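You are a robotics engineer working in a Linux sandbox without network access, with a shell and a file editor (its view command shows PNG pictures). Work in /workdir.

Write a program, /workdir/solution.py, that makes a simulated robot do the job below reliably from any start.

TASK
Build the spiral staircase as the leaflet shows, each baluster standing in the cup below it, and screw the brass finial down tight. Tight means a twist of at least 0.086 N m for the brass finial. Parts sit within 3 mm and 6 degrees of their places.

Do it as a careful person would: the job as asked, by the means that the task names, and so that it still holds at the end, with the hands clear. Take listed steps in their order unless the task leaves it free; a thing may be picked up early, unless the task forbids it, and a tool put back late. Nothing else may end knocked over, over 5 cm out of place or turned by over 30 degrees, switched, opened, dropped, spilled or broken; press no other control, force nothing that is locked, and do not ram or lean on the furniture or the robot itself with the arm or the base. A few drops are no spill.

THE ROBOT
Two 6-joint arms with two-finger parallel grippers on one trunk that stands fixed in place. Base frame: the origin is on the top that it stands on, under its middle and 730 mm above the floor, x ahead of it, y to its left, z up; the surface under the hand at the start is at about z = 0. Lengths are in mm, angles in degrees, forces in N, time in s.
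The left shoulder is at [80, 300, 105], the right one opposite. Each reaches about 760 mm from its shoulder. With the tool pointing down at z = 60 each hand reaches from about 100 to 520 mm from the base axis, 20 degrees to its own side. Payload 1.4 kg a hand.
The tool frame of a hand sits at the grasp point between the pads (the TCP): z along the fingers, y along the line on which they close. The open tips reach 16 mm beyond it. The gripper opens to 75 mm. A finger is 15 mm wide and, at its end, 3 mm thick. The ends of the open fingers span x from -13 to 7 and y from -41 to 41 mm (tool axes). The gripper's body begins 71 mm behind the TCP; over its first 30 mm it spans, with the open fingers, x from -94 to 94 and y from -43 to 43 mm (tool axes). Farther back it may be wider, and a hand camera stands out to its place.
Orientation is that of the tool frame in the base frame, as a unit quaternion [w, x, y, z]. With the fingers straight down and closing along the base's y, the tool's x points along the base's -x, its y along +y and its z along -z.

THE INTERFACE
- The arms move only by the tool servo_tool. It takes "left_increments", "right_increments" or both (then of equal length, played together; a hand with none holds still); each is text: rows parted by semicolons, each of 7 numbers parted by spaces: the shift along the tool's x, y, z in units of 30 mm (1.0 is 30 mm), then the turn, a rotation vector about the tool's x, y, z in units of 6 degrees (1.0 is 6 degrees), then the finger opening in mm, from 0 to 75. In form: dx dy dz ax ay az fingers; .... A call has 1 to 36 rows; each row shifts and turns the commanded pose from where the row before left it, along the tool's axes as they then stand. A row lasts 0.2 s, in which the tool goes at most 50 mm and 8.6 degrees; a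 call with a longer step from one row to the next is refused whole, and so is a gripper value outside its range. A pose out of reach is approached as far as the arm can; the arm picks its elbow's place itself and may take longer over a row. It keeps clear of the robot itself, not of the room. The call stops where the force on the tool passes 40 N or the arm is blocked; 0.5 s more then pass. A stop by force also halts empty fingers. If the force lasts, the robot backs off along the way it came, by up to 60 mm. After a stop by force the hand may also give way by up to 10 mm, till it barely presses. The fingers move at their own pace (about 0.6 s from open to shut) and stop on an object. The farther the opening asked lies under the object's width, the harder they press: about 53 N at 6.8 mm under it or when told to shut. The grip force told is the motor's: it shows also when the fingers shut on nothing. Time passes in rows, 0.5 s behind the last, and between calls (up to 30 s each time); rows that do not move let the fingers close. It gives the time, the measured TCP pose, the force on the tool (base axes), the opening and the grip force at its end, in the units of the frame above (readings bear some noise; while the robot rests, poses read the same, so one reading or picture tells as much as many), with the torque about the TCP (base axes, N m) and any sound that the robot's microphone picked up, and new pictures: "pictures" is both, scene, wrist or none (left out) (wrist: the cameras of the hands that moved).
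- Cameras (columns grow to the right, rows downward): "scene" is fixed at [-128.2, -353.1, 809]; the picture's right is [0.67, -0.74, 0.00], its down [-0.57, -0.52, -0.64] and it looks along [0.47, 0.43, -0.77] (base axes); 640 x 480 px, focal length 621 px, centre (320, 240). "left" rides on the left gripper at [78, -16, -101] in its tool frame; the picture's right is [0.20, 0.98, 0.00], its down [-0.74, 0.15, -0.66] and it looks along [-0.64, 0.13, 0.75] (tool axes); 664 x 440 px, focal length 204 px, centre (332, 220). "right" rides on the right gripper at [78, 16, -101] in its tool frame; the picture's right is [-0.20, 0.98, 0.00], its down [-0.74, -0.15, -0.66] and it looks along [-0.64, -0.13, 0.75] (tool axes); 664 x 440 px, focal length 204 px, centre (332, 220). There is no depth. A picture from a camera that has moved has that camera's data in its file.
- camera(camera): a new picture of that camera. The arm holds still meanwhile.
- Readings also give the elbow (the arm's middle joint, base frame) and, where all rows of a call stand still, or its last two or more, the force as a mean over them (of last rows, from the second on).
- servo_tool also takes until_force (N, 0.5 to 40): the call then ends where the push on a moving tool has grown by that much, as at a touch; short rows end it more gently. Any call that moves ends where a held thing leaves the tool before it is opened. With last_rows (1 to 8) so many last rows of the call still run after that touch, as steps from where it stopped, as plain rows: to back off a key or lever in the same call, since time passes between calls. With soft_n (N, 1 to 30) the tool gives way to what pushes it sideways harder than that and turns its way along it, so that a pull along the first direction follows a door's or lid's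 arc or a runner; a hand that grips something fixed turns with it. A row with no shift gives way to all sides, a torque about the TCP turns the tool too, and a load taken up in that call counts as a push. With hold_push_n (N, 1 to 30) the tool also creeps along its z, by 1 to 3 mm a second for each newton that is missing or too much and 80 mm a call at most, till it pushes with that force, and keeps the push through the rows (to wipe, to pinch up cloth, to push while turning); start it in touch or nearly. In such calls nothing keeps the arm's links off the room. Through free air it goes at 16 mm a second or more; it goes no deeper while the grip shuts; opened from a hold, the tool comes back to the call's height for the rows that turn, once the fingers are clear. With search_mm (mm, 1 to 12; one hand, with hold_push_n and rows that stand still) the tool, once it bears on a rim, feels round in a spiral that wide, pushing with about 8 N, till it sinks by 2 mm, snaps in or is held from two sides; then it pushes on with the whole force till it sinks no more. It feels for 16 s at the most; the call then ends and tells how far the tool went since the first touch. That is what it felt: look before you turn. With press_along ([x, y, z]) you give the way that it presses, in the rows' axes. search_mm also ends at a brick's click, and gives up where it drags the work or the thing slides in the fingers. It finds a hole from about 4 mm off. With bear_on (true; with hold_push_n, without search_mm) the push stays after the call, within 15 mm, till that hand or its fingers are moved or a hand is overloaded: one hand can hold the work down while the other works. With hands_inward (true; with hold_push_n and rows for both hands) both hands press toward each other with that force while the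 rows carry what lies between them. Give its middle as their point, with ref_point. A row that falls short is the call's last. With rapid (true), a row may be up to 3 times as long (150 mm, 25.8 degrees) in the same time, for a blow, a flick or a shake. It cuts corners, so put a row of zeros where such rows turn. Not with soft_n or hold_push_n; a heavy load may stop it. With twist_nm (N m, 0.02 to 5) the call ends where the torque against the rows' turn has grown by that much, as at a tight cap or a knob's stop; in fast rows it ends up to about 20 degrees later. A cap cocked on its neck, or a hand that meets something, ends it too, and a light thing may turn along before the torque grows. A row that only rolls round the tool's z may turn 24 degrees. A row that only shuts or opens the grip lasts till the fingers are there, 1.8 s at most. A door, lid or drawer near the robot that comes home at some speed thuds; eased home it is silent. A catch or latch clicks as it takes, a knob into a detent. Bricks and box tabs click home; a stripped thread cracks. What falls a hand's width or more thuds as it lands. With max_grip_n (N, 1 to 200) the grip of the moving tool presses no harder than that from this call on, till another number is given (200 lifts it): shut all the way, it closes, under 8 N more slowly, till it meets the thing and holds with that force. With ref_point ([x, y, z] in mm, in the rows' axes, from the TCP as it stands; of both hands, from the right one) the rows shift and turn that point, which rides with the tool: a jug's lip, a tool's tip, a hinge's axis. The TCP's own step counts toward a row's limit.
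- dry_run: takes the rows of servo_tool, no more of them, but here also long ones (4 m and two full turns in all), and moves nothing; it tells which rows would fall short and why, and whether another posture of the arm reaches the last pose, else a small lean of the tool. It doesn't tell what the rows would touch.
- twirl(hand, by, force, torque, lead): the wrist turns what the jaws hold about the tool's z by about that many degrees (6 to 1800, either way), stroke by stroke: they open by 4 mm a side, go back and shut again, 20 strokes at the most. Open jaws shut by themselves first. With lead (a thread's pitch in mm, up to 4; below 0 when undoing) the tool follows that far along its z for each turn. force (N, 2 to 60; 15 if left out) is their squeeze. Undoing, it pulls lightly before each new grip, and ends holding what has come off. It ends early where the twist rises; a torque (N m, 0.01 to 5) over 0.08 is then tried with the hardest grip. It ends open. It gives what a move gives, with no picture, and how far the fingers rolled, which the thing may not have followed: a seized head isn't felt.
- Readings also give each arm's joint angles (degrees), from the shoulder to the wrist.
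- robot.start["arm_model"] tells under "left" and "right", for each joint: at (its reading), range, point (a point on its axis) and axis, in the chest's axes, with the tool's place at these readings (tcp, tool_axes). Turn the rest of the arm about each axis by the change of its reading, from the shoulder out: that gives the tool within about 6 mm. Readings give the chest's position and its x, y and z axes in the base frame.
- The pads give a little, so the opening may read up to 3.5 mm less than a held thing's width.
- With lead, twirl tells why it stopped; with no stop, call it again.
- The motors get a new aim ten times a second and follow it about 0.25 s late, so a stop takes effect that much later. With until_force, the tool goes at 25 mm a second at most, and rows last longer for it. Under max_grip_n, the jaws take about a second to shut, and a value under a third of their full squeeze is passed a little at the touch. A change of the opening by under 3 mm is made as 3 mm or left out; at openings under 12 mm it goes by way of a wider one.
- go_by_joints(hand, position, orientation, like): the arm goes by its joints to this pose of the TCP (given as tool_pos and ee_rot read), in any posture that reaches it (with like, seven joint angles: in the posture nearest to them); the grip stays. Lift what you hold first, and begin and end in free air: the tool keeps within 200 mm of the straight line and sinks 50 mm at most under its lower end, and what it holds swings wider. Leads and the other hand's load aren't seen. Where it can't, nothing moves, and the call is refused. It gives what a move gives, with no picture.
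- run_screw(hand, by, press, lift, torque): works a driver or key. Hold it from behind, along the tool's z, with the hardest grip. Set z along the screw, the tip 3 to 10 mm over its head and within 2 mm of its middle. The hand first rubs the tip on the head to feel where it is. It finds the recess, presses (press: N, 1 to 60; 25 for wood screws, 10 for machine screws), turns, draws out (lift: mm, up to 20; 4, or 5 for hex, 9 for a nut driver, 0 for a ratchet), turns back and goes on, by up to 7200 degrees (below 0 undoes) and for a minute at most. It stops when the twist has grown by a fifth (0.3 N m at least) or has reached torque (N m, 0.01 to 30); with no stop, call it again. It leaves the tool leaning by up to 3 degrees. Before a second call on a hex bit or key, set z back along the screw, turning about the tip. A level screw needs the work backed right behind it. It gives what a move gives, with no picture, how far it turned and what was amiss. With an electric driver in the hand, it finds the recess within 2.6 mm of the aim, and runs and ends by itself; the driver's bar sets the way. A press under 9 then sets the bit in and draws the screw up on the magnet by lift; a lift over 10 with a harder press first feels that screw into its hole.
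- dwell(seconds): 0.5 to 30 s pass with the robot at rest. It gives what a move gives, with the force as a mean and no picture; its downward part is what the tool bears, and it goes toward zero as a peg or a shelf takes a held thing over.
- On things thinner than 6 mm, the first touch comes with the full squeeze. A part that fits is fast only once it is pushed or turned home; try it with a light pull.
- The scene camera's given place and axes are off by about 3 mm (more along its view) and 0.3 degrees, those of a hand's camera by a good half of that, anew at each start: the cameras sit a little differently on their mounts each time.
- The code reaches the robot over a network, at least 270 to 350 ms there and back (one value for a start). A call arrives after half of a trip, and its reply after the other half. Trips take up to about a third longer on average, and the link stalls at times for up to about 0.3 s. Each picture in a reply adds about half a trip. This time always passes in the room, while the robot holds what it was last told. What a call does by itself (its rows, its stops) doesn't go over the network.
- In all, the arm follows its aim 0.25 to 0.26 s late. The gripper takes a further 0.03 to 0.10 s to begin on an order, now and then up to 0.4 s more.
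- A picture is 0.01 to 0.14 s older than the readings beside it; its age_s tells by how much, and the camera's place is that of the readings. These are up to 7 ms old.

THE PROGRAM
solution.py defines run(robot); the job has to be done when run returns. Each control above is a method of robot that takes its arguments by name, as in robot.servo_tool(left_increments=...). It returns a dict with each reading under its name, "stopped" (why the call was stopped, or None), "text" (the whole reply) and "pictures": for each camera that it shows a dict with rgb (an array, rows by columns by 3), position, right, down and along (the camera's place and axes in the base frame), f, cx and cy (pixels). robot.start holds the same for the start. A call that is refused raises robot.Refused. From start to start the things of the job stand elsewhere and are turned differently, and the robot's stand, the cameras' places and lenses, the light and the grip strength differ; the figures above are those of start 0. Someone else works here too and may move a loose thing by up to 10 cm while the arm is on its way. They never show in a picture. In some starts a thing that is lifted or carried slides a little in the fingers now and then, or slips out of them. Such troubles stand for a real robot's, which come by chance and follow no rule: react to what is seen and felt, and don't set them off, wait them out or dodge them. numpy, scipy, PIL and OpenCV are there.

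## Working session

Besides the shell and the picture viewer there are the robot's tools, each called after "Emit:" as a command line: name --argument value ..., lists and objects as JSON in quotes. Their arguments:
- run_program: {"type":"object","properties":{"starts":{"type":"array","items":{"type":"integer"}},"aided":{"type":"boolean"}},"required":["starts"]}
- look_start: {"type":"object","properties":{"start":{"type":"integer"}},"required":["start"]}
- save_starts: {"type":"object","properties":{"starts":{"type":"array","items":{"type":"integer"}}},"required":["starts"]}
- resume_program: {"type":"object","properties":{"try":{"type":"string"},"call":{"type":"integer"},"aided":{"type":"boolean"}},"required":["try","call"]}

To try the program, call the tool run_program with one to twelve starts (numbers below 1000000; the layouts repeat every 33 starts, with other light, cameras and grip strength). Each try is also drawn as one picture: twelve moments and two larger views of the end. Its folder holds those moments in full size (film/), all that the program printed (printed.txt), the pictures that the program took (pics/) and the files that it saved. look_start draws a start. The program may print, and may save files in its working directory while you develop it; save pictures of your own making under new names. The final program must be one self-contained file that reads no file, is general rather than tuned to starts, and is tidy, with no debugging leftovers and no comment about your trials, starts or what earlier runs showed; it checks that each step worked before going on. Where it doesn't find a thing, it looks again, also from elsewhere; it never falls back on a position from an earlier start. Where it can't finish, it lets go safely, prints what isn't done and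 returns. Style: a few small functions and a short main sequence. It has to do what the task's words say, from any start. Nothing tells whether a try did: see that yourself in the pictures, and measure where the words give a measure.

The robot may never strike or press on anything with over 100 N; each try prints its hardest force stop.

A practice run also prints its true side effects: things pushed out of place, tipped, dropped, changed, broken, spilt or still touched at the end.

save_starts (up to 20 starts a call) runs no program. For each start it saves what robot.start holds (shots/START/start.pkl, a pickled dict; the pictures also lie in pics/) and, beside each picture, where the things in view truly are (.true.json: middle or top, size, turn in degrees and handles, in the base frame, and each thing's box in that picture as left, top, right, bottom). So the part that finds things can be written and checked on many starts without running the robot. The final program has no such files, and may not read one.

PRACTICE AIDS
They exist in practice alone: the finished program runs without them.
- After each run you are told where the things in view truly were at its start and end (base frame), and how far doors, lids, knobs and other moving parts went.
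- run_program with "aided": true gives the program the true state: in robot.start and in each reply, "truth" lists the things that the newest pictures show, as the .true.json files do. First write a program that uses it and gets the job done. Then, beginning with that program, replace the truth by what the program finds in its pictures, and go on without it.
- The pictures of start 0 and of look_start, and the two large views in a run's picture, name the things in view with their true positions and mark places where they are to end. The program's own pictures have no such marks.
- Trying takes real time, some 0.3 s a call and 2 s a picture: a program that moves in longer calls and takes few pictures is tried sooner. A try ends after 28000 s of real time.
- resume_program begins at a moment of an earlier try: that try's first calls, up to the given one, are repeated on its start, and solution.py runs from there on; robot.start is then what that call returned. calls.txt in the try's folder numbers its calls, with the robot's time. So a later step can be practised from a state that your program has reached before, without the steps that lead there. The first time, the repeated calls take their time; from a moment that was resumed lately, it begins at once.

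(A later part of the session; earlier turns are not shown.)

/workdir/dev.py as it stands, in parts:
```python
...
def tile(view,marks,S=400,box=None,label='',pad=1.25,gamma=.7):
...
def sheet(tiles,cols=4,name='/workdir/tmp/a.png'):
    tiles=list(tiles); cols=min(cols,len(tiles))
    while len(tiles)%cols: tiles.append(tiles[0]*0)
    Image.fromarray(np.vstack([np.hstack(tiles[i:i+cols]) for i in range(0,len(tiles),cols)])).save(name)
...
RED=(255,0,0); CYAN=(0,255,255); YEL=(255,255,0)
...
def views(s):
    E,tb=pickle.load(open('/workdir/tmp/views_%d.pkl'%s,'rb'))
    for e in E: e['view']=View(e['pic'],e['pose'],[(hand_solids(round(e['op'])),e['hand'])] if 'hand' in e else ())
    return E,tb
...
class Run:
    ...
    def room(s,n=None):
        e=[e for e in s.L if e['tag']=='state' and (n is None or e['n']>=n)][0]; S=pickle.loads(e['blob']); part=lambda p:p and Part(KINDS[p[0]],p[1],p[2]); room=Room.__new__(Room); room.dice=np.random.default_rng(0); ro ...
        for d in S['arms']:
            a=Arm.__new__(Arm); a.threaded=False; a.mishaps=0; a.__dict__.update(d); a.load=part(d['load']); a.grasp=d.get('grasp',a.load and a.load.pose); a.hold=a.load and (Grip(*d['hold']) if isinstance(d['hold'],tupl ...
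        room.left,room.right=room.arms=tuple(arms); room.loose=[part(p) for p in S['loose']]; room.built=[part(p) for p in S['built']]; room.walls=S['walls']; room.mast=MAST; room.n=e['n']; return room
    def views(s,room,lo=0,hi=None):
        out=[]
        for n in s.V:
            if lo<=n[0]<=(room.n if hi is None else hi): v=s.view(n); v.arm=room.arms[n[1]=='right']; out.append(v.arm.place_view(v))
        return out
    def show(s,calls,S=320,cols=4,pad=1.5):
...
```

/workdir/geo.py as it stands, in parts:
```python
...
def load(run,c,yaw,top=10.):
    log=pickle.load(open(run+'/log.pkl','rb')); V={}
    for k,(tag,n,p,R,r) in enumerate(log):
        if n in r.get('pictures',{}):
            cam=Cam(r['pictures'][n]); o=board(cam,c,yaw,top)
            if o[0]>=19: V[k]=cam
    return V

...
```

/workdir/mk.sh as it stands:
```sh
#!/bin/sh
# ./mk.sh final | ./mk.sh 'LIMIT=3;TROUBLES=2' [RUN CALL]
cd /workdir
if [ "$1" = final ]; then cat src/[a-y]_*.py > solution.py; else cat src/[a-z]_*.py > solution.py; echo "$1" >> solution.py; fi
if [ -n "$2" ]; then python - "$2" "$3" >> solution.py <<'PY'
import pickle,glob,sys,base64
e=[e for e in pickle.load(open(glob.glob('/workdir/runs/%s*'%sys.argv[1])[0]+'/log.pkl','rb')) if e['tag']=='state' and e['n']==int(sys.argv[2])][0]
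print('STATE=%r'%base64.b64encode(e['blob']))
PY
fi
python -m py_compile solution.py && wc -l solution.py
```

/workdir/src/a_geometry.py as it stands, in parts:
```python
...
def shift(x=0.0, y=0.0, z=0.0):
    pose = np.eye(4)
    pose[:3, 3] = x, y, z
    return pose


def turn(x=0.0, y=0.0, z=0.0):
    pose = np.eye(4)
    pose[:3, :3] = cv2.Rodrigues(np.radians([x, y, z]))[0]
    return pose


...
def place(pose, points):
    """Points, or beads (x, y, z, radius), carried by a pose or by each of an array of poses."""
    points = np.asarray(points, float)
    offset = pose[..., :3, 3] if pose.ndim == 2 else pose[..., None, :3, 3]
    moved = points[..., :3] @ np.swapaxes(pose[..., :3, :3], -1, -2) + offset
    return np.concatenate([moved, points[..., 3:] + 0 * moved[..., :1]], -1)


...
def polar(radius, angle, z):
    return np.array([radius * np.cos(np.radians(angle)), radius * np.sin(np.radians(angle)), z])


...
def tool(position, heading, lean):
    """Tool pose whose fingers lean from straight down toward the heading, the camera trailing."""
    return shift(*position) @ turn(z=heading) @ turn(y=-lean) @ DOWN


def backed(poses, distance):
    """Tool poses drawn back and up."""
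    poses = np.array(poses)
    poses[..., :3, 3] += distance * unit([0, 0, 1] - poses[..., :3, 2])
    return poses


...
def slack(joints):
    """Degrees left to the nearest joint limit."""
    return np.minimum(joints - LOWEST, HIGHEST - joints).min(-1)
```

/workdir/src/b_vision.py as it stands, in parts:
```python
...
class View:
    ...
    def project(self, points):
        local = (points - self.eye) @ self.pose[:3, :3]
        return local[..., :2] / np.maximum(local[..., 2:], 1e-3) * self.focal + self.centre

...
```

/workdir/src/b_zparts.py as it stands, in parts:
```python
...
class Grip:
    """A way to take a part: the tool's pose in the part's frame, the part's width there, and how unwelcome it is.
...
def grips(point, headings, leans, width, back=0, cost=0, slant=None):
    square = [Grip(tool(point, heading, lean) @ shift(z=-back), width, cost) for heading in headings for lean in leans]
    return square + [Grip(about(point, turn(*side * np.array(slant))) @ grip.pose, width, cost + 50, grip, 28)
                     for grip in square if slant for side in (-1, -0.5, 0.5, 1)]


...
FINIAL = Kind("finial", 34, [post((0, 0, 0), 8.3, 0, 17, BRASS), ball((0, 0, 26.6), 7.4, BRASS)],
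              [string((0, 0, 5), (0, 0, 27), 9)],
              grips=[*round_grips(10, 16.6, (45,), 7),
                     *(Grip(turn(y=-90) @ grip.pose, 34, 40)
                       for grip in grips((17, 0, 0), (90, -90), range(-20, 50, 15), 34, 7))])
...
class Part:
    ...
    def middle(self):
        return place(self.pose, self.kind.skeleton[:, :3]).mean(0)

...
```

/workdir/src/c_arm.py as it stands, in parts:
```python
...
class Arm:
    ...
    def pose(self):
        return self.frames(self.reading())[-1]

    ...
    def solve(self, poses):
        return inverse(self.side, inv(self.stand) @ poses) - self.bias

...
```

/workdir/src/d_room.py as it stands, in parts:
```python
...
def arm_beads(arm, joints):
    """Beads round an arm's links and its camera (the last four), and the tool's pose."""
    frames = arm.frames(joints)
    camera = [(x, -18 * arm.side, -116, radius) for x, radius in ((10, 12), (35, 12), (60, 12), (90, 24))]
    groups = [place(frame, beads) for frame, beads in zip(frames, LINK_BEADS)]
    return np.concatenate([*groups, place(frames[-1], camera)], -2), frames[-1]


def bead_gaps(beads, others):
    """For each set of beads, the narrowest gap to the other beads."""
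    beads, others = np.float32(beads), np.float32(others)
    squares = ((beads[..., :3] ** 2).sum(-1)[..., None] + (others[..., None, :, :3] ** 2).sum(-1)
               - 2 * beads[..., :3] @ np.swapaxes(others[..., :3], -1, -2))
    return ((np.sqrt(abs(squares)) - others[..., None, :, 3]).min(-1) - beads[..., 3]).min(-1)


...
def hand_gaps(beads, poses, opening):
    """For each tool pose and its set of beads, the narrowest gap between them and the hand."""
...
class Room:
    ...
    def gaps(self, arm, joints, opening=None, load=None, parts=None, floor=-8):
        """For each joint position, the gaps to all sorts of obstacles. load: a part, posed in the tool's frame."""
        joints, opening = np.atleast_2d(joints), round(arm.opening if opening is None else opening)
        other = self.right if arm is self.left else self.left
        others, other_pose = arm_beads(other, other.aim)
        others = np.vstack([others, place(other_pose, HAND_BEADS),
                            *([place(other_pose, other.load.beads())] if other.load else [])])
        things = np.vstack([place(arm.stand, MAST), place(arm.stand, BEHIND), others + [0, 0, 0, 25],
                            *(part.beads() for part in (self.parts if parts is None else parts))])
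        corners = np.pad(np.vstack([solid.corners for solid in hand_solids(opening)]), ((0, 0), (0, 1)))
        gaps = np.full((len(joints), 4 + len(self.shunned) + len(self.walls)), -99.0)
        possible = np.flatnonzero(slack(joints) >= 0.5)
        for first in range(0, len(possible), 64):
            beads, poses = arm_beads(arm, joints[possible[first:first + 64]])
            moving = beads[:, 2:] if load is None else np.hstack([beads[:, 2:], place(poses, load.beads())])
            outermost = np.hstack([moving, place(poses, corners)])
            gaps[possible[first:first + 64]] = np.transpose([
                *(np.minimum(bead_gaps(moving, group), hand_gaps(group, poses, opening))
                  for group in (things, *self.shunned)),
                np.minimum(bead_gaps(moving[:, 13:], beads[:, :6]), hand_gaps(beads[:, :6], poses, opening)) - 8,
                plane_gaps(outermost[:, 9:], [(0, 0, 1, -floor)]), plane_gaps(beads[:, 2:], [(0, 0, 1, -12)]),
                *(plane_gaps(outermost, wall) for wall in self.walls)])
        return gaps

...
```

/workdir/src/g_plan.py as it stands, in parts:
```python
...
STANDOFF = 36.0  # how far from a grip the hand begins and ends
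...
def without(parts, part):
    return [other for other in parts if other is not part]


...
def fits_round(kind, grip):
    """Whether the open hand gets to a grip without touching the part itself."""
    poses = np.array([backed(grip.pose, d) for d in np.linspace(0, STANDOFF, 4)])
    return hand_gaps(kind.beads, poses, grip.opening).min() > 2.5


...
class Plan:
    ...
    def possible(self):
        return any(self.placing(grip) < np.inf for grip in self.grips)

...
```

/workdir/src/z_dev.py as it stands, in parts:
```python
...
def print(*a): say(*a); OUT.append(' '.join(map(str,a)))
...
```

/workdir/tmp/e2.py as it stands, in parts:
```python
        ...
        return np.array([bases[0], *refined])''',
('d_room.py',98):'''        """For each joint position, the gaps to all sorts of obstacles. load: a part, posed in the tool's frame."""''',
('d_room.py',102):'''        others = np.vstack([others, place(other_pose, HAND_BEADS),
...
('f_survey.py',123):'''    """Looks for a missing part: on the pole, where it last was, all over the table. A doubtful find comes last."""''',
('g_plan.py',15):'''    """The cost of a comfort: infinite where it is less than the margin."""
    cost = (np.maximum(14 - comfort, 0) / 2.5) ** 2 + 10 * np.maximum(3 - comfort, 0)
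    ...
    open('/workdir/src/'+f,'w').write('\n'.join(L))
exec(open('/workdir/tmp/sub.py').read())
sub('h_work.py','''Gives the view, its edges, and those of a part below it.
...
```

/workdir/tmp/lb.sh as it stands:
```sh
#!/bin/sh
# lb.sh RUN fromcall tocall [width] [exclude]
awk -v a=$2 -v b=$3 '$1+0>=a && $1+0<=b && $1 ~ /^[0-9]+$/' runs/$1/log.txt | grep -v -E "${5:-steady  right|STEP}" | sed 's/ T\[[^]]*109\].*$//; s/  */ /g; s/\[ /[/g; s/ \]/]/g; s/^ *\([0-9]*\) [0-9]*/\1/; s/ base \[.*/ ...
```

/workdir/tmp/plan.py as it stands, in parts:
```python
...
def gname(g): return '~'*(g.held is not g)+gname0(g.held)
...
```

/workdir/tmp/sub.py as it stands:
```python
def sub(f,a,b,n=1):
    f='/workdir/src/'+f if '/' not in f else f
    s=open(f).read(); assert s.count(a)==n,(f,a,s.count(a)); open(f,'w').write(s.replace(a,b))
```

```bash
cd /workdir && export OMP_NUM_THREADS=1 && cat > tmp/s149.py <<'E'
import sys; A=sys.argv[1:]; sys.argv=sys.argv[:1]; exec(open('tmp/plan.py').read())
R=Run('051_start149'); room=R.room(758)
for a in room.arms: a.reply={a.name+'_joint angles':np.insert(a.aim,2,0),a.name+'_opening':3}
part=[p for p in room.loose if p.kind is FINIAL][0]; print(part.middle(),part.pose[:3,2],room.left.aim,room.right.aim)
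others=without(room.parts,part)
for arm in room.arms:
    if arm is room.right: room.left.aim=room.left.solve(tool(room.left.root+polar(180,20,250),20,35))
    out=[]
    for g in FINIAL.grips:
        T=part.pose@g.pose; P=np.array([*(backed(T,d) for d in np.linspace(0,STANDOFF,4)),shift(z=22)@T,shift(z=45)@T]); q=arm.solve(P)
        G=room.gaps(arm,q,opening=g.opening,parts=others).min(0); out.append((min(G.min(),(2*slack(q)-4).min()),gname(g),G.round(),slack(q).min().round(),fits_round(FINIAL,g)))
    for o in sorted(out,key=lambda o:-o[0])[:6]: print(arm.name,*o)
V=R.views(room,698,758); print([v.n for v in V])
sheet([tile(v,[(place(part.pose,FINIAL.corners),RED)],300,pad=6,label=v.n) for v in V[:10] if (v.project(part.middle()[None])[0]>0).all()],5)
E
python tmp/s149.py 2>&1 | cut -c1-200; sh tmp/lb.sh 051_start163 770 900 150
```

```text
[132.3  292.35   8.24] [-0.57  0.82 -0.03] [-18.3  -33.76 100.73  77.37  90.33   2.94] [-21.91 -34.24 101.41  76.78  90.83  -4.44]
left -23.450363106792352 b-45/25 [ 40. -23.   5.  64.  83. 218. 428. 367. 387. 517.] 13.0 False
left -32.272647857666016 b-180/-135 [  3. -32.  -2.   0. 184. 202. 253. 198. 218. 348.] 9.0 True
left -33.04211303129284 b-45/40 [ 40. -33.   6.  82. 112. 260. 427. 352. 372. 502.] 14.0 False
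left -35.422157287597656 ~b-180/-135 [ 40. -35.  -3.   0. 187. 250. 250. 168. 188. 318.] 10.0 True
left -36.30284755511033 b-180/-90 [ 40. -36.   7.  88.  79. 287. 370. 315. 335. 465.] 15.0 True
left -36.667623339422505 ~b-180/-135 [ 40. -37.  -4.  -0. 181. 296. 304. 156. 184. 306.] 11.0 False
right -33.51353420576422 ~b-180/-135 [-34.  32.  -2.  21. 195. 208. 287.  67. 158.  57.] 8.0 True
right -46.67547330714092 b0/135 [-47.  32.   5.   0. 177. 267. 314.  76. 197.  65.] 25.0 True
right -53.72105556739009 ~b0/135 [-54.  32.   5.  -1. 185. 306. 309.  81. 212.  72.] 42.0 True
right -62.83619967530303 ~b0/135 [-63.  32.   4.  -2. 197. 318. 352.  83. 231.  77.] 48.0 False
right -99.0 b0/120 [-99. -99. -99. -99. -99. -99. -99. -99. -99. -99.] -45.0 True
right -99.0 ~b0/120 [-99. -99. -99. -99. -99. -99. -99. -99. -99. -99.] -34.0 True
[(698, 'left'), (702, 'left'), (705, 'left'), (708, 'left'), (711, 'left'), (714, 'left'), (721, 'left'), (724, 'left'), (728, 'left'), (731, 'left'), (734, 'left'), (741, 'right'), (744, 'right'), (7
770 sight [2 -7 72] a-75 hand[-1 0 -1][-1 4 -0] w11 lag[0 -0 -0] Ls0.93 Lr0.78
773 sight [2 -7 57] a-75 hand[-1 0 0][-0 2 -0] w11 lag[0 0 -1] Ls0.98 Lr0.86
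775 sight [3 -7 58] a-75 hand[-0 0 0][-0 2 -0] w11 lag[0 -2 -0] Ls0.95 Lr0.89
777 sight [2 -6 56] a-74 hand[-1 0 -1][-1 4 -0] w11 lag[0 2 -0] Ls0.93 Lr0.94
778 carries True
778 lower [389 118 150] ..
784 lags -0 -1 6 7 5 way [[57.0, -75], [7.0, -75]]
784 set_home -75.0
785 sight [0 -0 13] a-75 hand[-8 0 1][-1 6 -0] w11 lag[5 -0 5] Ls1.00 Ll0.90
789 accept True [0 -0 0] [0 0 -75] sleeve [391 118 179] y-10 T[392 116 179] y-122 t0 Ls1.00 Ll0.96
789 take left finial@[363 -82 12] ~b0/60 False
794 refit True finial [346 -77 10] y4 T[345 -77 14] y163 t93 lag[-0 -0 1] Lf0.65 Lf0.38
796 refit True finial [346 -77 10] y4 T[345 -77 14] y163 t93 lag[0 1 -1] Lf0.69 Lf0.41
798 refit True finial [346 -77 10] y4 T[345 -77 14] y163 t93 lag[-0 -0 0] Lf0.76 Lf0.41
804 Trouble: the finial has slipped from the left hand.
804 steady left
808 relocate 
818 search finial [351 -90 17]
836 found; missing []
836 found; missing []
836 take left finial@[362 -83 14] b0/75 False
841 refit True finial [346 -91 13] y-37 T[346 -92 14] y-71 t93 lag[-0 0 4] Lf0.86 Lf0.43 Lf0.76 Lf0.43
843 refit True finial [345 -91 13] y-36 T[346 -92 14] y-71 t93 lag[0 0 2] Lf0.76 Lf0.54
845 refit True finial [345 -91 13] y-36 T[346 -92 14] y-71 t93 lag[-0 0 0] Lf0.82 Lf0.51
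851 Trouble: the finial has slipped from the left hand.
851 steady left
855 relocate 
865 search finial [348 -92 18]
883 found; missing []
883 found; missing []
883 take left finial@[363 -84 16] b0/60 False
888 refit True finial [347 -91 14] y59 T[346 -92 14] y-71 t93 lag[-0 1 1] Lf0.83 Lf0.65 Lf0.68 Lf0.48
890 refit True finial [346 -91 15] y65 T[346 -92 14] y-71 t93 lag[0 0 2] Lf0.72 Lf0.42
896 Trouble: the finial has slipped from the left hand.
896 steady left
900 relocate 
```

View /workdir/runs/051_start149/film.png

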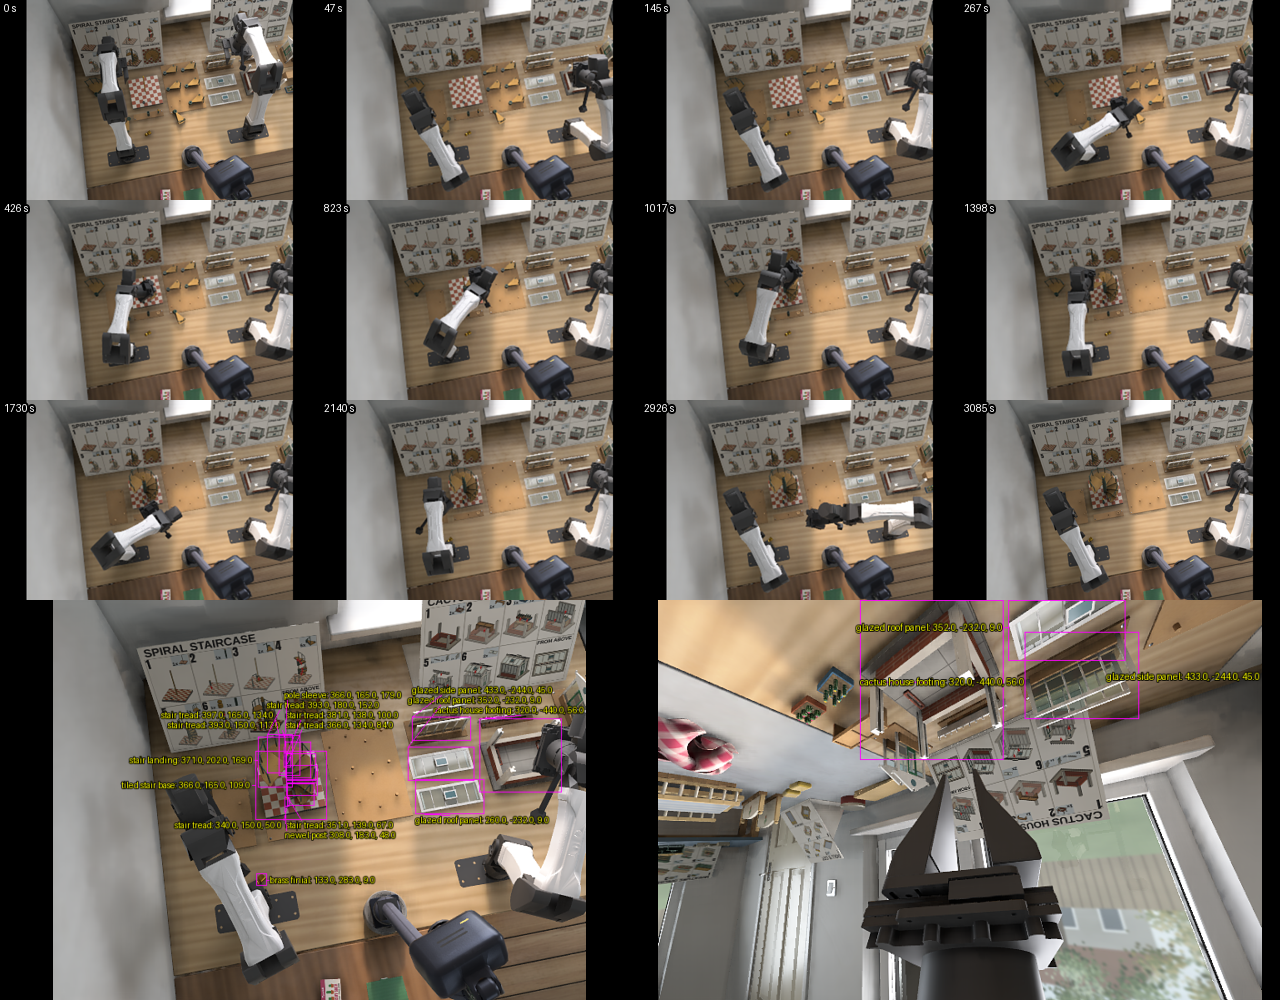

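```bash
cd /workdir && export OMP_NUM_THREADS=1 && cat > tmp/s149.py <<'E'
import sys; A=sys.argv[1:]; sys.argv=sys.argv[:1]; exec(open('tmp/plan.py').read())
R=Run('051_start149'); room=R.room(758)
last=None
for e in R.L:
    if e['tag']=='view':
        t=[t['centre'] for t in e['truth'] if 'finial' in t['name']]
        if t and t!=last: print(e['n'],t); last=t
for a in room.arms: a.reply={a.name+'_joint angles':np.insert(a.aim,2,0),a.name+'_opening':3}
part=[p for p in room.loose if p.kind is FINIAL][0]; others=without(room.parts,part)
for arm in room.arms:
  if arm is room.right: room.left.aim=room.left.solve(tool(room.left.root+polar(180,20,250),20,35))
  for pt in ([132,292,8],[150,292,8],[170,292,8]):
    O=[(h,l) for h in range(-180,180,15) for l in range(-70,71,10)]
    P=np.array([tool(pt,h,l)@shift(z=-7) for h,l in O]); q=arm.solve(P); G=room.gaps(arm,q,opening=32,parts=others); c=np.minimum(G.min(1),2*slack(q)-4)
    print(arm.name,pt,[(O[i],round(c[i]),int(G[i].argmin())) for i in np.argsort(-c)[:8]])
E
python tmp/s149.py 2>&1 | cut -c1-260; grep -n "def tool" -A8 src/a_geometry.py
```

```text
(2, 'left') [[149.0, 190.0, 9.0]]
(687, 'left') [[133.0, 283.0, 9.0]]
left [132, 292, 8] [((30, -40), -13, 1), ((30, -20), -15, 1), ((30, -30), -15, 1), ((60, -40), -16, 1), ((15, -40), -18, 1), ((60, -30), -19, 1), ((75, -40), -19, 1), ((30, -10), -20, 1)]
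left [150, 292, 8] [((60, -40), 0, 1), ((30, -40), -1, 1), ((30, -30), -4, 1), ((30, -10), -5, 1), ((15, -40), -5, 1), ((30, -20), -6, 1), ((45, -40), -7, 1), ((45, -20), -9, 1)]
left [170, 292, 8] [((30, -20), 5, 2), ((30, -30), 5, 2), ((45, -30), 5, 2), ((45, -20), 4, 1), ((45, -40), 4, 2), ((30, -40), 4, 2), ((15, -40), 4, 2), ((60, -40), 4, 2)]
right [132, 292, 8] [((-30, -60), -35, 2), ((135, 50), -36, 0), ((120, 50), -41, 0), ((135, 60), -44, 3), ((120, 60), -44, 3), ((105, 60), -44, 3), ((90, 60), -44, 3), ((105, 50), -48, 0)]
right [150, 292, 8] [((-45, -30), -13, 0), ((135, 50), -28, 0), ((120, 50), -35, 0), ((90, 60), -44, 3), ((120, 60), -44, 3), ((135, 60), -44, 3), ((105, 60), -44, 3), ((105, 50), -45, 0)]
right [170, 292, 8] [((-45, -30), -1, 0), ((-45, -40), -9, 0), ((135, 50), -18, 3), ((120, 50), -28, 0), ((75, 30), -34, 0), ((75, 40), -34, 0), ((75, 50), -34, 0), ((90, 50), -36, 0)]
91:def tool(position, heading, lean):
92-    """Tool pose whose fingers lean from straight down toward the heading, the camera trailing."""
93-    return shift(*position) @ turn(z=heading) @ turn(y=-lean) @ DOWN
94-
95-
96-def backed(poses, distance):
97-    """Tool poses drawn back and up."""
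98-    poses = np.array(poses)
99-    poses[..., :3, 3] += distance * unit([0, 0, 1] - poses[..., :3, 2])
```

```bash
cd /workdir && export OMP_NUM_THREADS=1 && cat > tmp/s128b.py <<'E'
exec(open('dev.py').read())
R=Run('051_start163')
R.show([794,798,841,845,888,890,932,976,1024,1070,1072,1074,1076,1078,1080],S=300,pad=3,cols=5)
E
python tmp/s128b.py 2>&1 | cut -c1-900; sh tmp/lb.sh 051_start163 900 1100 150 | grep -v -E "steady|found|relocate|search"; python - <<'E' | cut -c1-200
import pickle,numpy as np
np.set_printoptions(precision=1,suppress=True,linewidth=200)
for e in pickle.load(open('/workdir/runs/051_start163/log.pkl','rb')):
    if e['tag']=='rest' and (796<e['n']<808 or 843<e['n']<853): print(e['n'],e['lag'],e['load'])
E
```

```text
925 take left finial@[364 -83 15] b0/90 False
930 refit True finial [345 -92 14] y29 T[345 -92 14] y-69 t93 lag[-0 0 3] Lf0.67 Lf0.79 Lf0.82 Lf0.66
932 refit True finial [344 -92 14] y28 T[345 -92 14] y-69 t93 lag[-0 0 -0] Lf0.69 Lf0.53
938 Trouble: the finial has slipped from the left hand.
967 take left finial@[362 -82 14] b0/75 False
972 refit True finial [345 -92 12] y19 T[345 -92 14] y-69 t93 lag[-0 0 1] Lf0.76 Lf0.52 Lf0.79 Lf0.51
976 refit True finial [345 -92 13] y19 T[345 -92 14] y-69 t93 lag[0 -1 2] Lf0.76 Lf0.53
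982 Trouble: the finial has slipped from the left hand.
1016 take left finial@[362 -83 14] b0/60 False
1021 refit True finial [347 -91 13] y23 T[345 -92 14] y-67 t93 lag[-0 -0 2] Lf0.76 Lf0.44 Lf0.74 Lf0.53
1024 refit True finial [347 -91 13] y23 T[345 -92 14] y-67 t93 lag[0 -0 -2] Lf0.79 Lf0.48
1030 Trouble: the finial has slipped from the left hand.
1062 take left finial@[362 -82 16] ~b0/105 False
1067 refit True finial [345 -89 14] y74 T[345 -93 14] y-66 t93 lag[-0 0 -2] Lf0.43 Lf0.79 Lf0.70 Lf0.58
1071 refit True finial [346 -93 14] y76 T[345 -93 14] y-66 t93 lag[-0 0 -2] Lf0.55 Lf0.59
1079 took hand[1 0 -2][2 0 0] w18 Lf0.71
1079 thread -105.0
1085 sight [0 -0 23] a255 hand[2 0 -3][3 0 0] w17 lag[-0 -0 0] Lf0.79 Ls0.91
1087 sight [-0 -1 15] a255 hand[2 0 -3][3 0 0] w17 lag[0 -0 -0] Lf0.72 Ls0.91
1089 sight [-0 -1 6] a255 hand[3 1 -4][3 0 0] w17 lag[0 0 2] Lf0.61 Ls0.94
1091 sight [-0 -1 5] a253 hand[3 1 -4][3 0 0] w17 lag[0 -4 1] Lf0.65 Ls0.91
1093 sight [-0 -0 6] a256 hand[2 1 -3][4 0 0] w17 lag[-0 2 1] Lf0.69 Ls0.98
1094 carries True
1097 accept True [-0 0 2] [-4 -4 -104] finial [389 119 225] y-9 T[392 116 229] y81 t0 Lf0.86 Ls0.94
1097 tighten 
797 [-0.5 -0.1  0.4] False
799 [-1.9 -0.6  8.1] False
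800 [-2.5 -0.8  7.3] False
801 [-1.7  0.   6.7] False
802 [-2.1 -0.7 11.2] False
807 [  3.2   1.7 -17.8] False
844 [-0.1  0.7  0.7] False
846 [-0.8  0.3  5.4] False
847 [-0.5  0.1  5.2] False
848 [-0.4 -0.1  5.3] False
849 [-1.2  0.1 12.5] False
```

View /workdir/tmp/a.png

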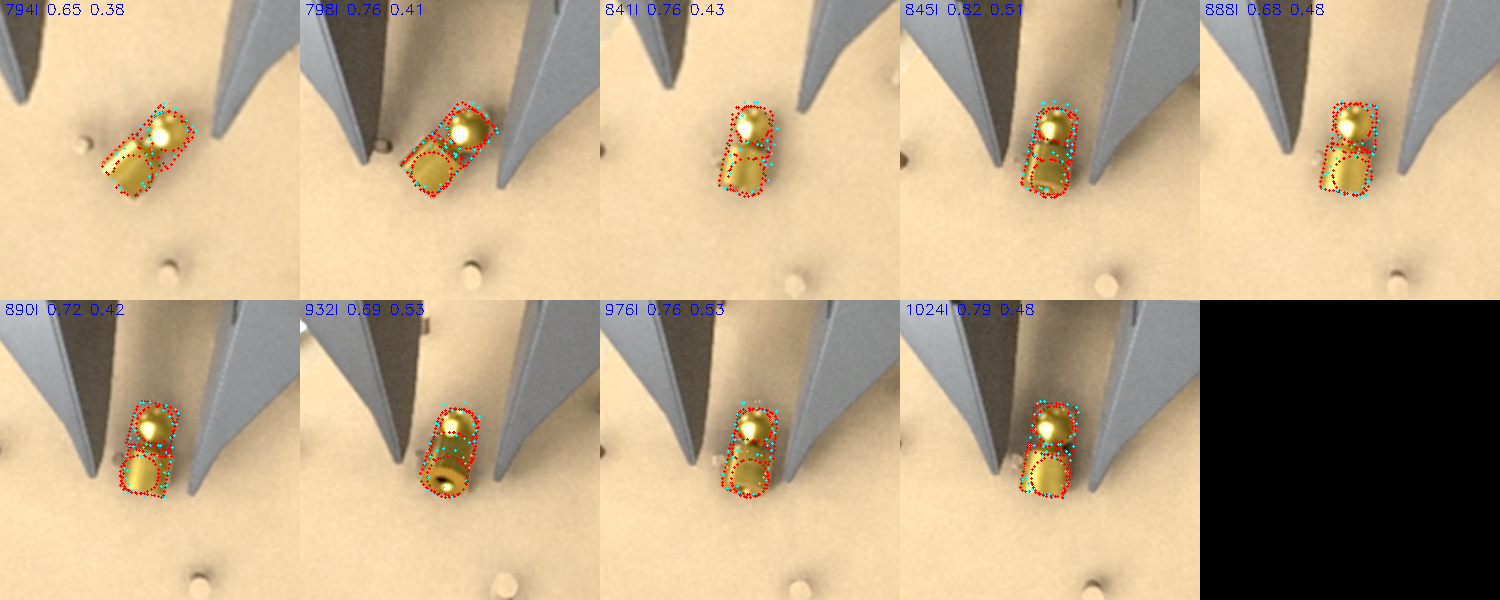

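```bash
cd /workdir && export OMP_NUM_THREADS=1 && cat > tmp/s149.py <<'E'
import sys; A=sys.argv[1:]; sys.argv=sys.argv[:1]; exec(open('tmp/plan.py').read())
R=Run('051_start149'); room=R.room(758)
for a in room.arms: a.reply={a.name+'_joint angles':np.insert(a.aim,2,0),a.name+'_opening':3}
part=[p for p in room.loose if p.kind is FINIAL][0]; others=without(room.parts,part); arm=room.left
for g in FINIAL.grips:
    if g.width==34: print(fits_round(FINIAL,g),hand_gaps(FINIAL.beads,np.array([backed(g.pose,d) for d in np.linspace(0,STANDOFF,4)]),g.opening).round(1),end='; ')
print()
for h in (90,-90):
  for l in range(-50,50,15):
    g=Grip(turn(y=-90)@grips((17,0,0),[h],[l],34,7)[0].pose,34,40)
    T=part.pose@g.pose; P=np.array([*(backed(T,d) for d in np.linspace(0,STANDOFF,4)),shift(z=22)@T,shift(z=45)@T]); q=arm.solve(P)
    G=room.gaps(arm,q,opening=g.opening,parts=others)
    if G.min()>-60:
        beads,poses=arm_beads(arm,q)
        print(h,l,G[:,1].round(),G[:,2].round(),slack(q).min().round(),[round(hand_gaps(beads[:,i:i+1],poses,50).min()) for i in range(6)],[round(bead_gaps(beads[:,13:],beads[:,i:i+1]).min()) for i in range(6)])
E
python tmp/s149.py 2>&1 | cut -c1-700; grep -h "take  *left finial\|take  *right finial" runs/04[01248]_*/log.txt runs/051*/log.txt | sed 's/.*\] *//' | awk '{print $1}' | sort | uniq -c | sort -rn | tr '\n' ' '
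```

```text
False [ 4.  -4.5 -1.   7.5]; False [ 4.  -4.5 -1.   7.5]; False [ 4.  -4.5 -1.   7.5]; False [ 4.  -4.5 -1.   7.5]; False [ 4.  -4.5 -1.   7.5]; False [ 4.  -4.5 -1.   7.5]; False [ 4.  -4.5 -1.   7.5]; False [ 4.  -4.5 -1.   7.5]; False [ 4.  -4.5 -1.   7.5]; False [ 4.  -4.5 -1.   7.5]; 
-90 -50 [-18. -23. -18.  -7. -26. -11.] [-16.  -5.   6.  16.   6.  29.] 8.0 [-18, -3, 40, 40, 40, 40] [95, 27, 0, 3, 18, 39]
-90 -35 [-17. -16. -20. -18. -25. -15.] [ 5. 16. 27. 39. 27. 50.] 11.0 [-17, -7, 40, 40, 40, 40] [83, 10, -9, 3, 26, 50]
-90 -20 [-16. -15. -15. -17. -19. -23.] [ 5. 17. 29. 40. 27. 50.] 13.0 [-15, -15, 40, 40, 40, 40] [71, 2, -8, 8, 36, 60]
-90 -5 [-31. -32. -32. -33. -33. -33.] [ 6. 18. 30. 42. 28. 51.] 14.0 [-9, -25, 19, 40, 40, 40] [60, -1, 2, 19, 49, 73]
-90 10 [-54. -53. -52. -48. -50. -44.] [ 5. 17. 29. 41. 27. 50.] 13.0 [-11, -46, -4, 40, 40, 40] [52, -18, 20, 41, 73, 97]
     48 b0/90      20 b0/75       9 ~b0/60       7 b0/105       5 ~b0/90       4 b0/60       4 b0/120       3 ~b-180/-105       3 b-180/-75       3 b-180/-60       3 b-180/-135       3 0/45       2 ~b0/105       2 ~0/45       2 b-180/-90       2 b-180/-120       1 ~b0/75       1 ~b0/120       1 b0/135       1 b-180/-105 
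```

```bash
cd /workdir && cat > tmp/e1.py <<'E'
exec(open('/workdir/tmp/sub.py').read())
sub('g_plan.py','''for d in np.linspace(0, STANDOFF, 4)])
    return hand_gaps''','''for d in np.linspace(0, 0 if kind.round else STANDOFF, 4)])
    return hand_gaps''')
sub('d_room.py','''            gaps[possible[first:first + 64]] = np.transpose([
''','''            own = np.minimum(bead_gaps(moving[:, 13:], beads[:, :6]), hand_gaps(beads[:, :6], poses, opening)) - 8
            gaps[possible[first:first + 64]] = np.transpose([
''')
sub('d_room.py','''                np.minimum(bead_gaps(moving[:, 13:], beads[:, :6]), hand_gaps(beads[:, :6], poses, opening)) - 8,
''','''                np.maximum(own, own / 5 - 3.2),  # as a last resort, the robot's own guard may be relied on
''')
E
python tmp/e1.py; ./mk.sh 'LIMIT=99;TROUBLES=4' 051_start149 758; grep -n "STEP" runs/051_start149/log.txt | sed -n '30,36p' | cut -c1-60
```

```text
2196 solution.py
237: 619  1714 STEP 10 sleeve cpu 111 mem 245
243: 633  1754 STEP 10 sleeve cpu 112 mem 245
263: 681  1893 STEP 11 finial cpu 115 mem 245
270: 689  1916 STEP 11 finial cpu 117 mem 245
278: 718  1998 STEP 11 finial cpu 121 mem 245
286: 758  2101 STEP 11 finial cpu 125 mem 245
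294: 800  2210 STEP 11 finial cpu 129 mem 245
```

Emit:
resume_program --try "051_start149" --call 758 --aided true

```text
start 149: the program ran to its end; ended at 3024 s after 294 calls; force stops 0; side effects: none; picture: runs/052_start149/film.png
truly, at the start (base frame, mm): tiled stair base middle [366.0, 165.0, 109.0], turned -89.0 degrees; stair tread middle [204.0, 18.0, 37.0], turned -171.0 degrees; stair tread middle [270.0, -79.0, 42.0], turned -90.0 degrees; stair tread middle [362.0, 18.0, 42.0], turned -90.0 degrees; stair tread middle [362.0, -79.0, 42.0], turned -90.0 degrees; stair tread middle [454.0, 18.0, 42.0], turned -90.0 degrees; stair tread middle [454.0, -79.0, 42.0], turned -90.0 degrees; stair tread middle [205.0, 281.0, 37.0], turned 137.0 degrees; stair landing middle [437.0, 410.0, 33.0], turned -47.0 degrees; pole sleeve middle [242.0, 170.0, 33.0], turned -90.0 degrees; newel post middle [242.0, 120.0, 39.0], turned -90.0 degrees; brass finial middle [149.0, 190.0, 9.0], turned 113.0 degrees; glazed side panel middle [433.0, -244.0, 45.0], turned -90.0 degrees; glazed side panel middle [471.0, -244.0, 45.0], turned -90.0 degrees; glazed roof panel middle [352.0, -232.0, 9.0], turned -90.0 degrees; crested ridge middle [445.0, -440.0, 21.0], turned -90.0 degrees
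truly, at the end (base frame, mm): tiled stair base middle [366.0, 166.0, 109.0], turned -89.0 degrees; stair tread middle [351.0, 140.0, 68.0], turned -133.0 degrees; stair tread middle [340.0, 151.0, 51.0], turned -164.0 degrees; stair tread middle [366.0, 136.0, 84.0], turned -102.0 degrees; stair tread middle [392.0, 151.0, 118.0], turned -41.0 degrees; stair tread middle [381.0, 140.0, 101.0], turned -72.0 degrees; stair tread middle [396.0, 166.0, 135.0], turned -11.0 degrees; stair tread middle [392.0, 181.0, 152.0], turned 18.0 degrees; stair landing middle [370.0, 201.0, 170.0], turned 48.0 degrees; pole sleeve middle [365.0, 166.0, 178.0], turned -115.0 degrees; newel post middle [307.0, 183.0, 48.0], turned -115.0 degrees; brass finial middle [366.0, 166.0, 223.0], turned 177.0 degrees; cactus house footing middle [320.0, -440.0, 56.0], turned -90.0 degrees; glazed roof panel middle [260.0, -232.0, 9.0], turned -90.0 degrees; glazed roof panel middle [352.0, -232.0, 9.0], turned -90.0 degrees; glazed side panel middle [433.0, -244.0, 45.0], turned -90.0 degrees
built 11 real 1308 troubles 1 ['Trouble: the left arm was stopped: out of reach.']
```

```bash
cd /workdir; sh tmp/lb.sh 052_start149 700 1200 170 | head -60
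```

```text
758 relocate 
764 search finial [132 292 8]
798 found; missing []
798 found; missing []
798 take left finial@[143 276 7] b-45/25 False
802 refit True finial [133 289 6] y-71 T[133 283 9] y45 t93 lag[-0 -0 -0] Lf0.76 Rf0.81 Lf0.71 Lf0.49
804 refit True finial [134 288 6] y-70 T[133 283 9] y45 t93 lag[-0 -0 -0] Lf0.79 Lf0.42
810 !! servo_tool None {'left hand out of reach, approached as far as the arm can': "row 19 (row 19: the arm would meet the robot's body; short by 4 mm and 2 degrees)"}
810 Trouble: the left arm was stopped: out of reach.
810 steady left
812 !! servo_tool None {'left hand out of reach, approached as far as the arm can': "row 1 (row 1: the arm would meet the robot's body; short by 4 mm and 1 degrees)"}
813 relocate 
822 set_aside left
822 put_down left [157 10 8]
830 refit True finial [170 -2 8] y-33 T[168 -8 9] y-118 t93 lag[0 1 -4] Lf0.74 Lf0.36
830 take left finial@[158 8 8] b0/90 False
834 refit True finial [170 -3 8] y-29 T[168 -8 9] y-118 t93 lag[0 0 -3] Lf0.77 Lf0.37
836 refit True finial [171 -3 8] y23 T[168 -8 9] y-118 t93 lag[0 1 -1] Lf0.75 Lf0.34
838 refit True finial [170 -3 8] y-10 T[168 -8 9] y-118 t93 lag[-0 1 0] Lf0.75 Lf0.46
844 took hand[0 0 -0][-1 -0 0] w16 Lf0.85
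844 thread -110.0
849 sight [-1 -0 21] a250 hand[0 0 -1][0 0 0] w16 lag[0 -0 -1] Lf0.89 Ls0.78
853 sight [-0 -0 17] a250 hand[0 0 -1][0 0 0] w16 lag[-0 0 0] Lf0.85 Ls0.88
855 sight [-0 -1 5] a249 hand[0 0 -1][0 -0 0] w16 lag[0 -0 1] Lf0.83 Ls0.90
857 sight [-1 -1 5] a249 hand[1 0 -1][-0 -0 -0] w16 lag[1 -3 1] Lf0.84 Ls0.95
859 sight [-0 -1 5] a250 hand[0 0 -1][0 -0 0] w16 lag[0 2 1] Lf0.77 Ls0.92
860 carries True
863 accept True [-0 -0 4] [-2 -2 -111] finial [368 172 229] y-6 T[366 165 229] y-167 t0 Lf0.89 Ls0.77
863 tighten 
871 axis gap 5 finial [366 172 223] y106 T[366 165 229] y-167 t0
871 STACK find_axis 5 [366.0, 165] -89 p48:-115/0 t50:1/1 t67:1/2 t84:2/2 t100:2/2 t117:2/2 t134:2/2 t152:1/2 l169:2/2 s179:-115/1 f229:-167/0
876 stroke 20 False lag[-1 0 -0]
881 stroke 20 False lag[0 0 -2]
886 stroke 20 False lag[0 0 0]
891 stroke 20 False lag[0 1 -1]
896 stroke 20 False lag[-0 0 -0]
906 axis gap 2 finial [367 173 223] y106 T[366 165 227] y-8 t0
906 STACK find_axis 2 [366.0, 165] -89 p48:-115/0 t50:1/1 t67:1/1 t84:2/2 t100:2/2 t117:3/2 t134:3/2 t152:2/2 l168:3/2 s179:-113/0 f227:-8/0
911 stroke 20 False lag[-0 -1 -0]
916 stroke 20 False lag[0 -1 -1]
921 stroke 20 False lag[0 -0 -0]
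926 stroke 20 False lag[0 0 -1]
931 stroke 20 False lag[-0 0 -0]
941 axis gap 1 finial [366 172 223] y106 T[366 165 226] y145 t0
941 STACK find_axis 1 [366.0, 165] -89 p48:-115/0 t51:1/0 t67:1/1 t84:2/2 t101:2/2 t118:3/2 t135:3/2 t152:3/2 l169:3/2 s179:-112/0 f226:145/0
946 stroke 20 False lag[-0 0 -0]
951 stroke 20 False lag[-1 0 -1]
956 stroke 20 False lag[-1 0 -2]
961 stroke 20 False lag[0 0 -0]
966 stroke 20 False lag[-1 0 -1]
976 axis gap -0 finial [367 172 223] y106 T[366 165 224] y-58 t0
976 STACK find_axis -0 [366.0, 165] -89 p48:-115/0 t51:1/0 t67:2/1 t84:2/2 t101:3/2 t118:3/2 t135:3/2 t152:3/2 l169:3/2 s179:-112/0 f224:-58/0
982 stroke 20 False lag[0 -0 1]
987 stroke 20 False lag[-0 -0 -1]
992 stroke 20 False lag[0 0 -0]
997 stroke 20 False lag[0 0 -1]
1000 !! servo_tool stopped in row 6 (left hand): the torque grew by the amount asked; the commanded pose is n {}
1002 stroke 20 True lag[-0 2 0]
1012 axis gap -1 finial [367 173 223] y106 T[366 166 223] y-172 t0
1012 STACK find_axis -1 [366.0, 166] -89 p48:-115/0 t51:0/1 t68:1/1 t84:2/1 t101:2/1 t118:3/1 t135:3/1 t152:3/0 l170:3/0 s178:-115/0 f223:-172/0
```

```bash
cd /workdir && export OMP_NUM_THREADS=1 && cp -r src bak/src_053 && ./mk.sh final && cp solution.py bak/final_053.py && awk 'length>120' solution.py | wc -l; sed -n 1,28p solution.py | cut -c1-130; grep -n -i -E "truth|open\(|pickle|debug|trial|start [0-9]|earlier run|todo|sleep|print\(" solution.py | cut -c1-140; tail -5 solution.py; python - <<'E'
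import ast,re
s=open('/workdir/solution.py').read(); t=ast.parse(s)
names=[n.name for n in ast.walk(t) if isinstance(n,(ast.FunctionDef,ast.ClassDef))]+[x.id for n in t.body if isinstance(n,ast.Assign) for y in n.targets for x in ast.walk(y) if isinstance(x,ast.Name)]+[a.asname or a.name for n in t.body if isinstance(n,(ast.Import,ast.ImportFrom)) for a in n.names]
print('unused',[n for n in names if len(re.findall(r'\b'+n+r'\b',s))<2])
import importlib.util as u; sp=u.spec_from_file_location('s','/workdir/solution.py'); m=u.module_from_spec(sp); sp.loader.exec_module(m); print(m.run)
E
```

```text
2082 solution.py
0
"""Builds the spiral staircase: newel post, seven treads, landing, sleeve and finial."""
from collections import Counter
from contextlib import suppress
from functools import cached_property, lru_cache
from itertools import chain, product

import cv2
import numpy as np
from numpy.linalg import inv, norm
from scipy.optimize import least_squares
from scipy.sparse.csgraph import dijkstra
from scipy.spatial import ConvexHull


class Trouble(Exception):
    """A step that did not work."""


# ---------------------------------------------------------------- poses (4 x 4, mm and degrees)

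def shift(x=0.0, y=0.0, z=0.0):
    pose = np.eye(4)
    pose[:3, 3] = x, y, z
    return pose


def turn(x=0.0, y=0.0, z=0.0):
    pose = np.eye(4)
2050:        print(f"Trouble: {trouble}.")
2075:        print("The staircase is built and the finial is tight.")
2077:        print(f"Not done: {trouble}.")
    for arm in room.arms:
        with suppress(Trouble):
            if arm.load:
                (let_go if arm.threaded else set_aside)(room, arm)
            room.park(arm)
unused []
<function run at 0x7fd774d4ed40>
```

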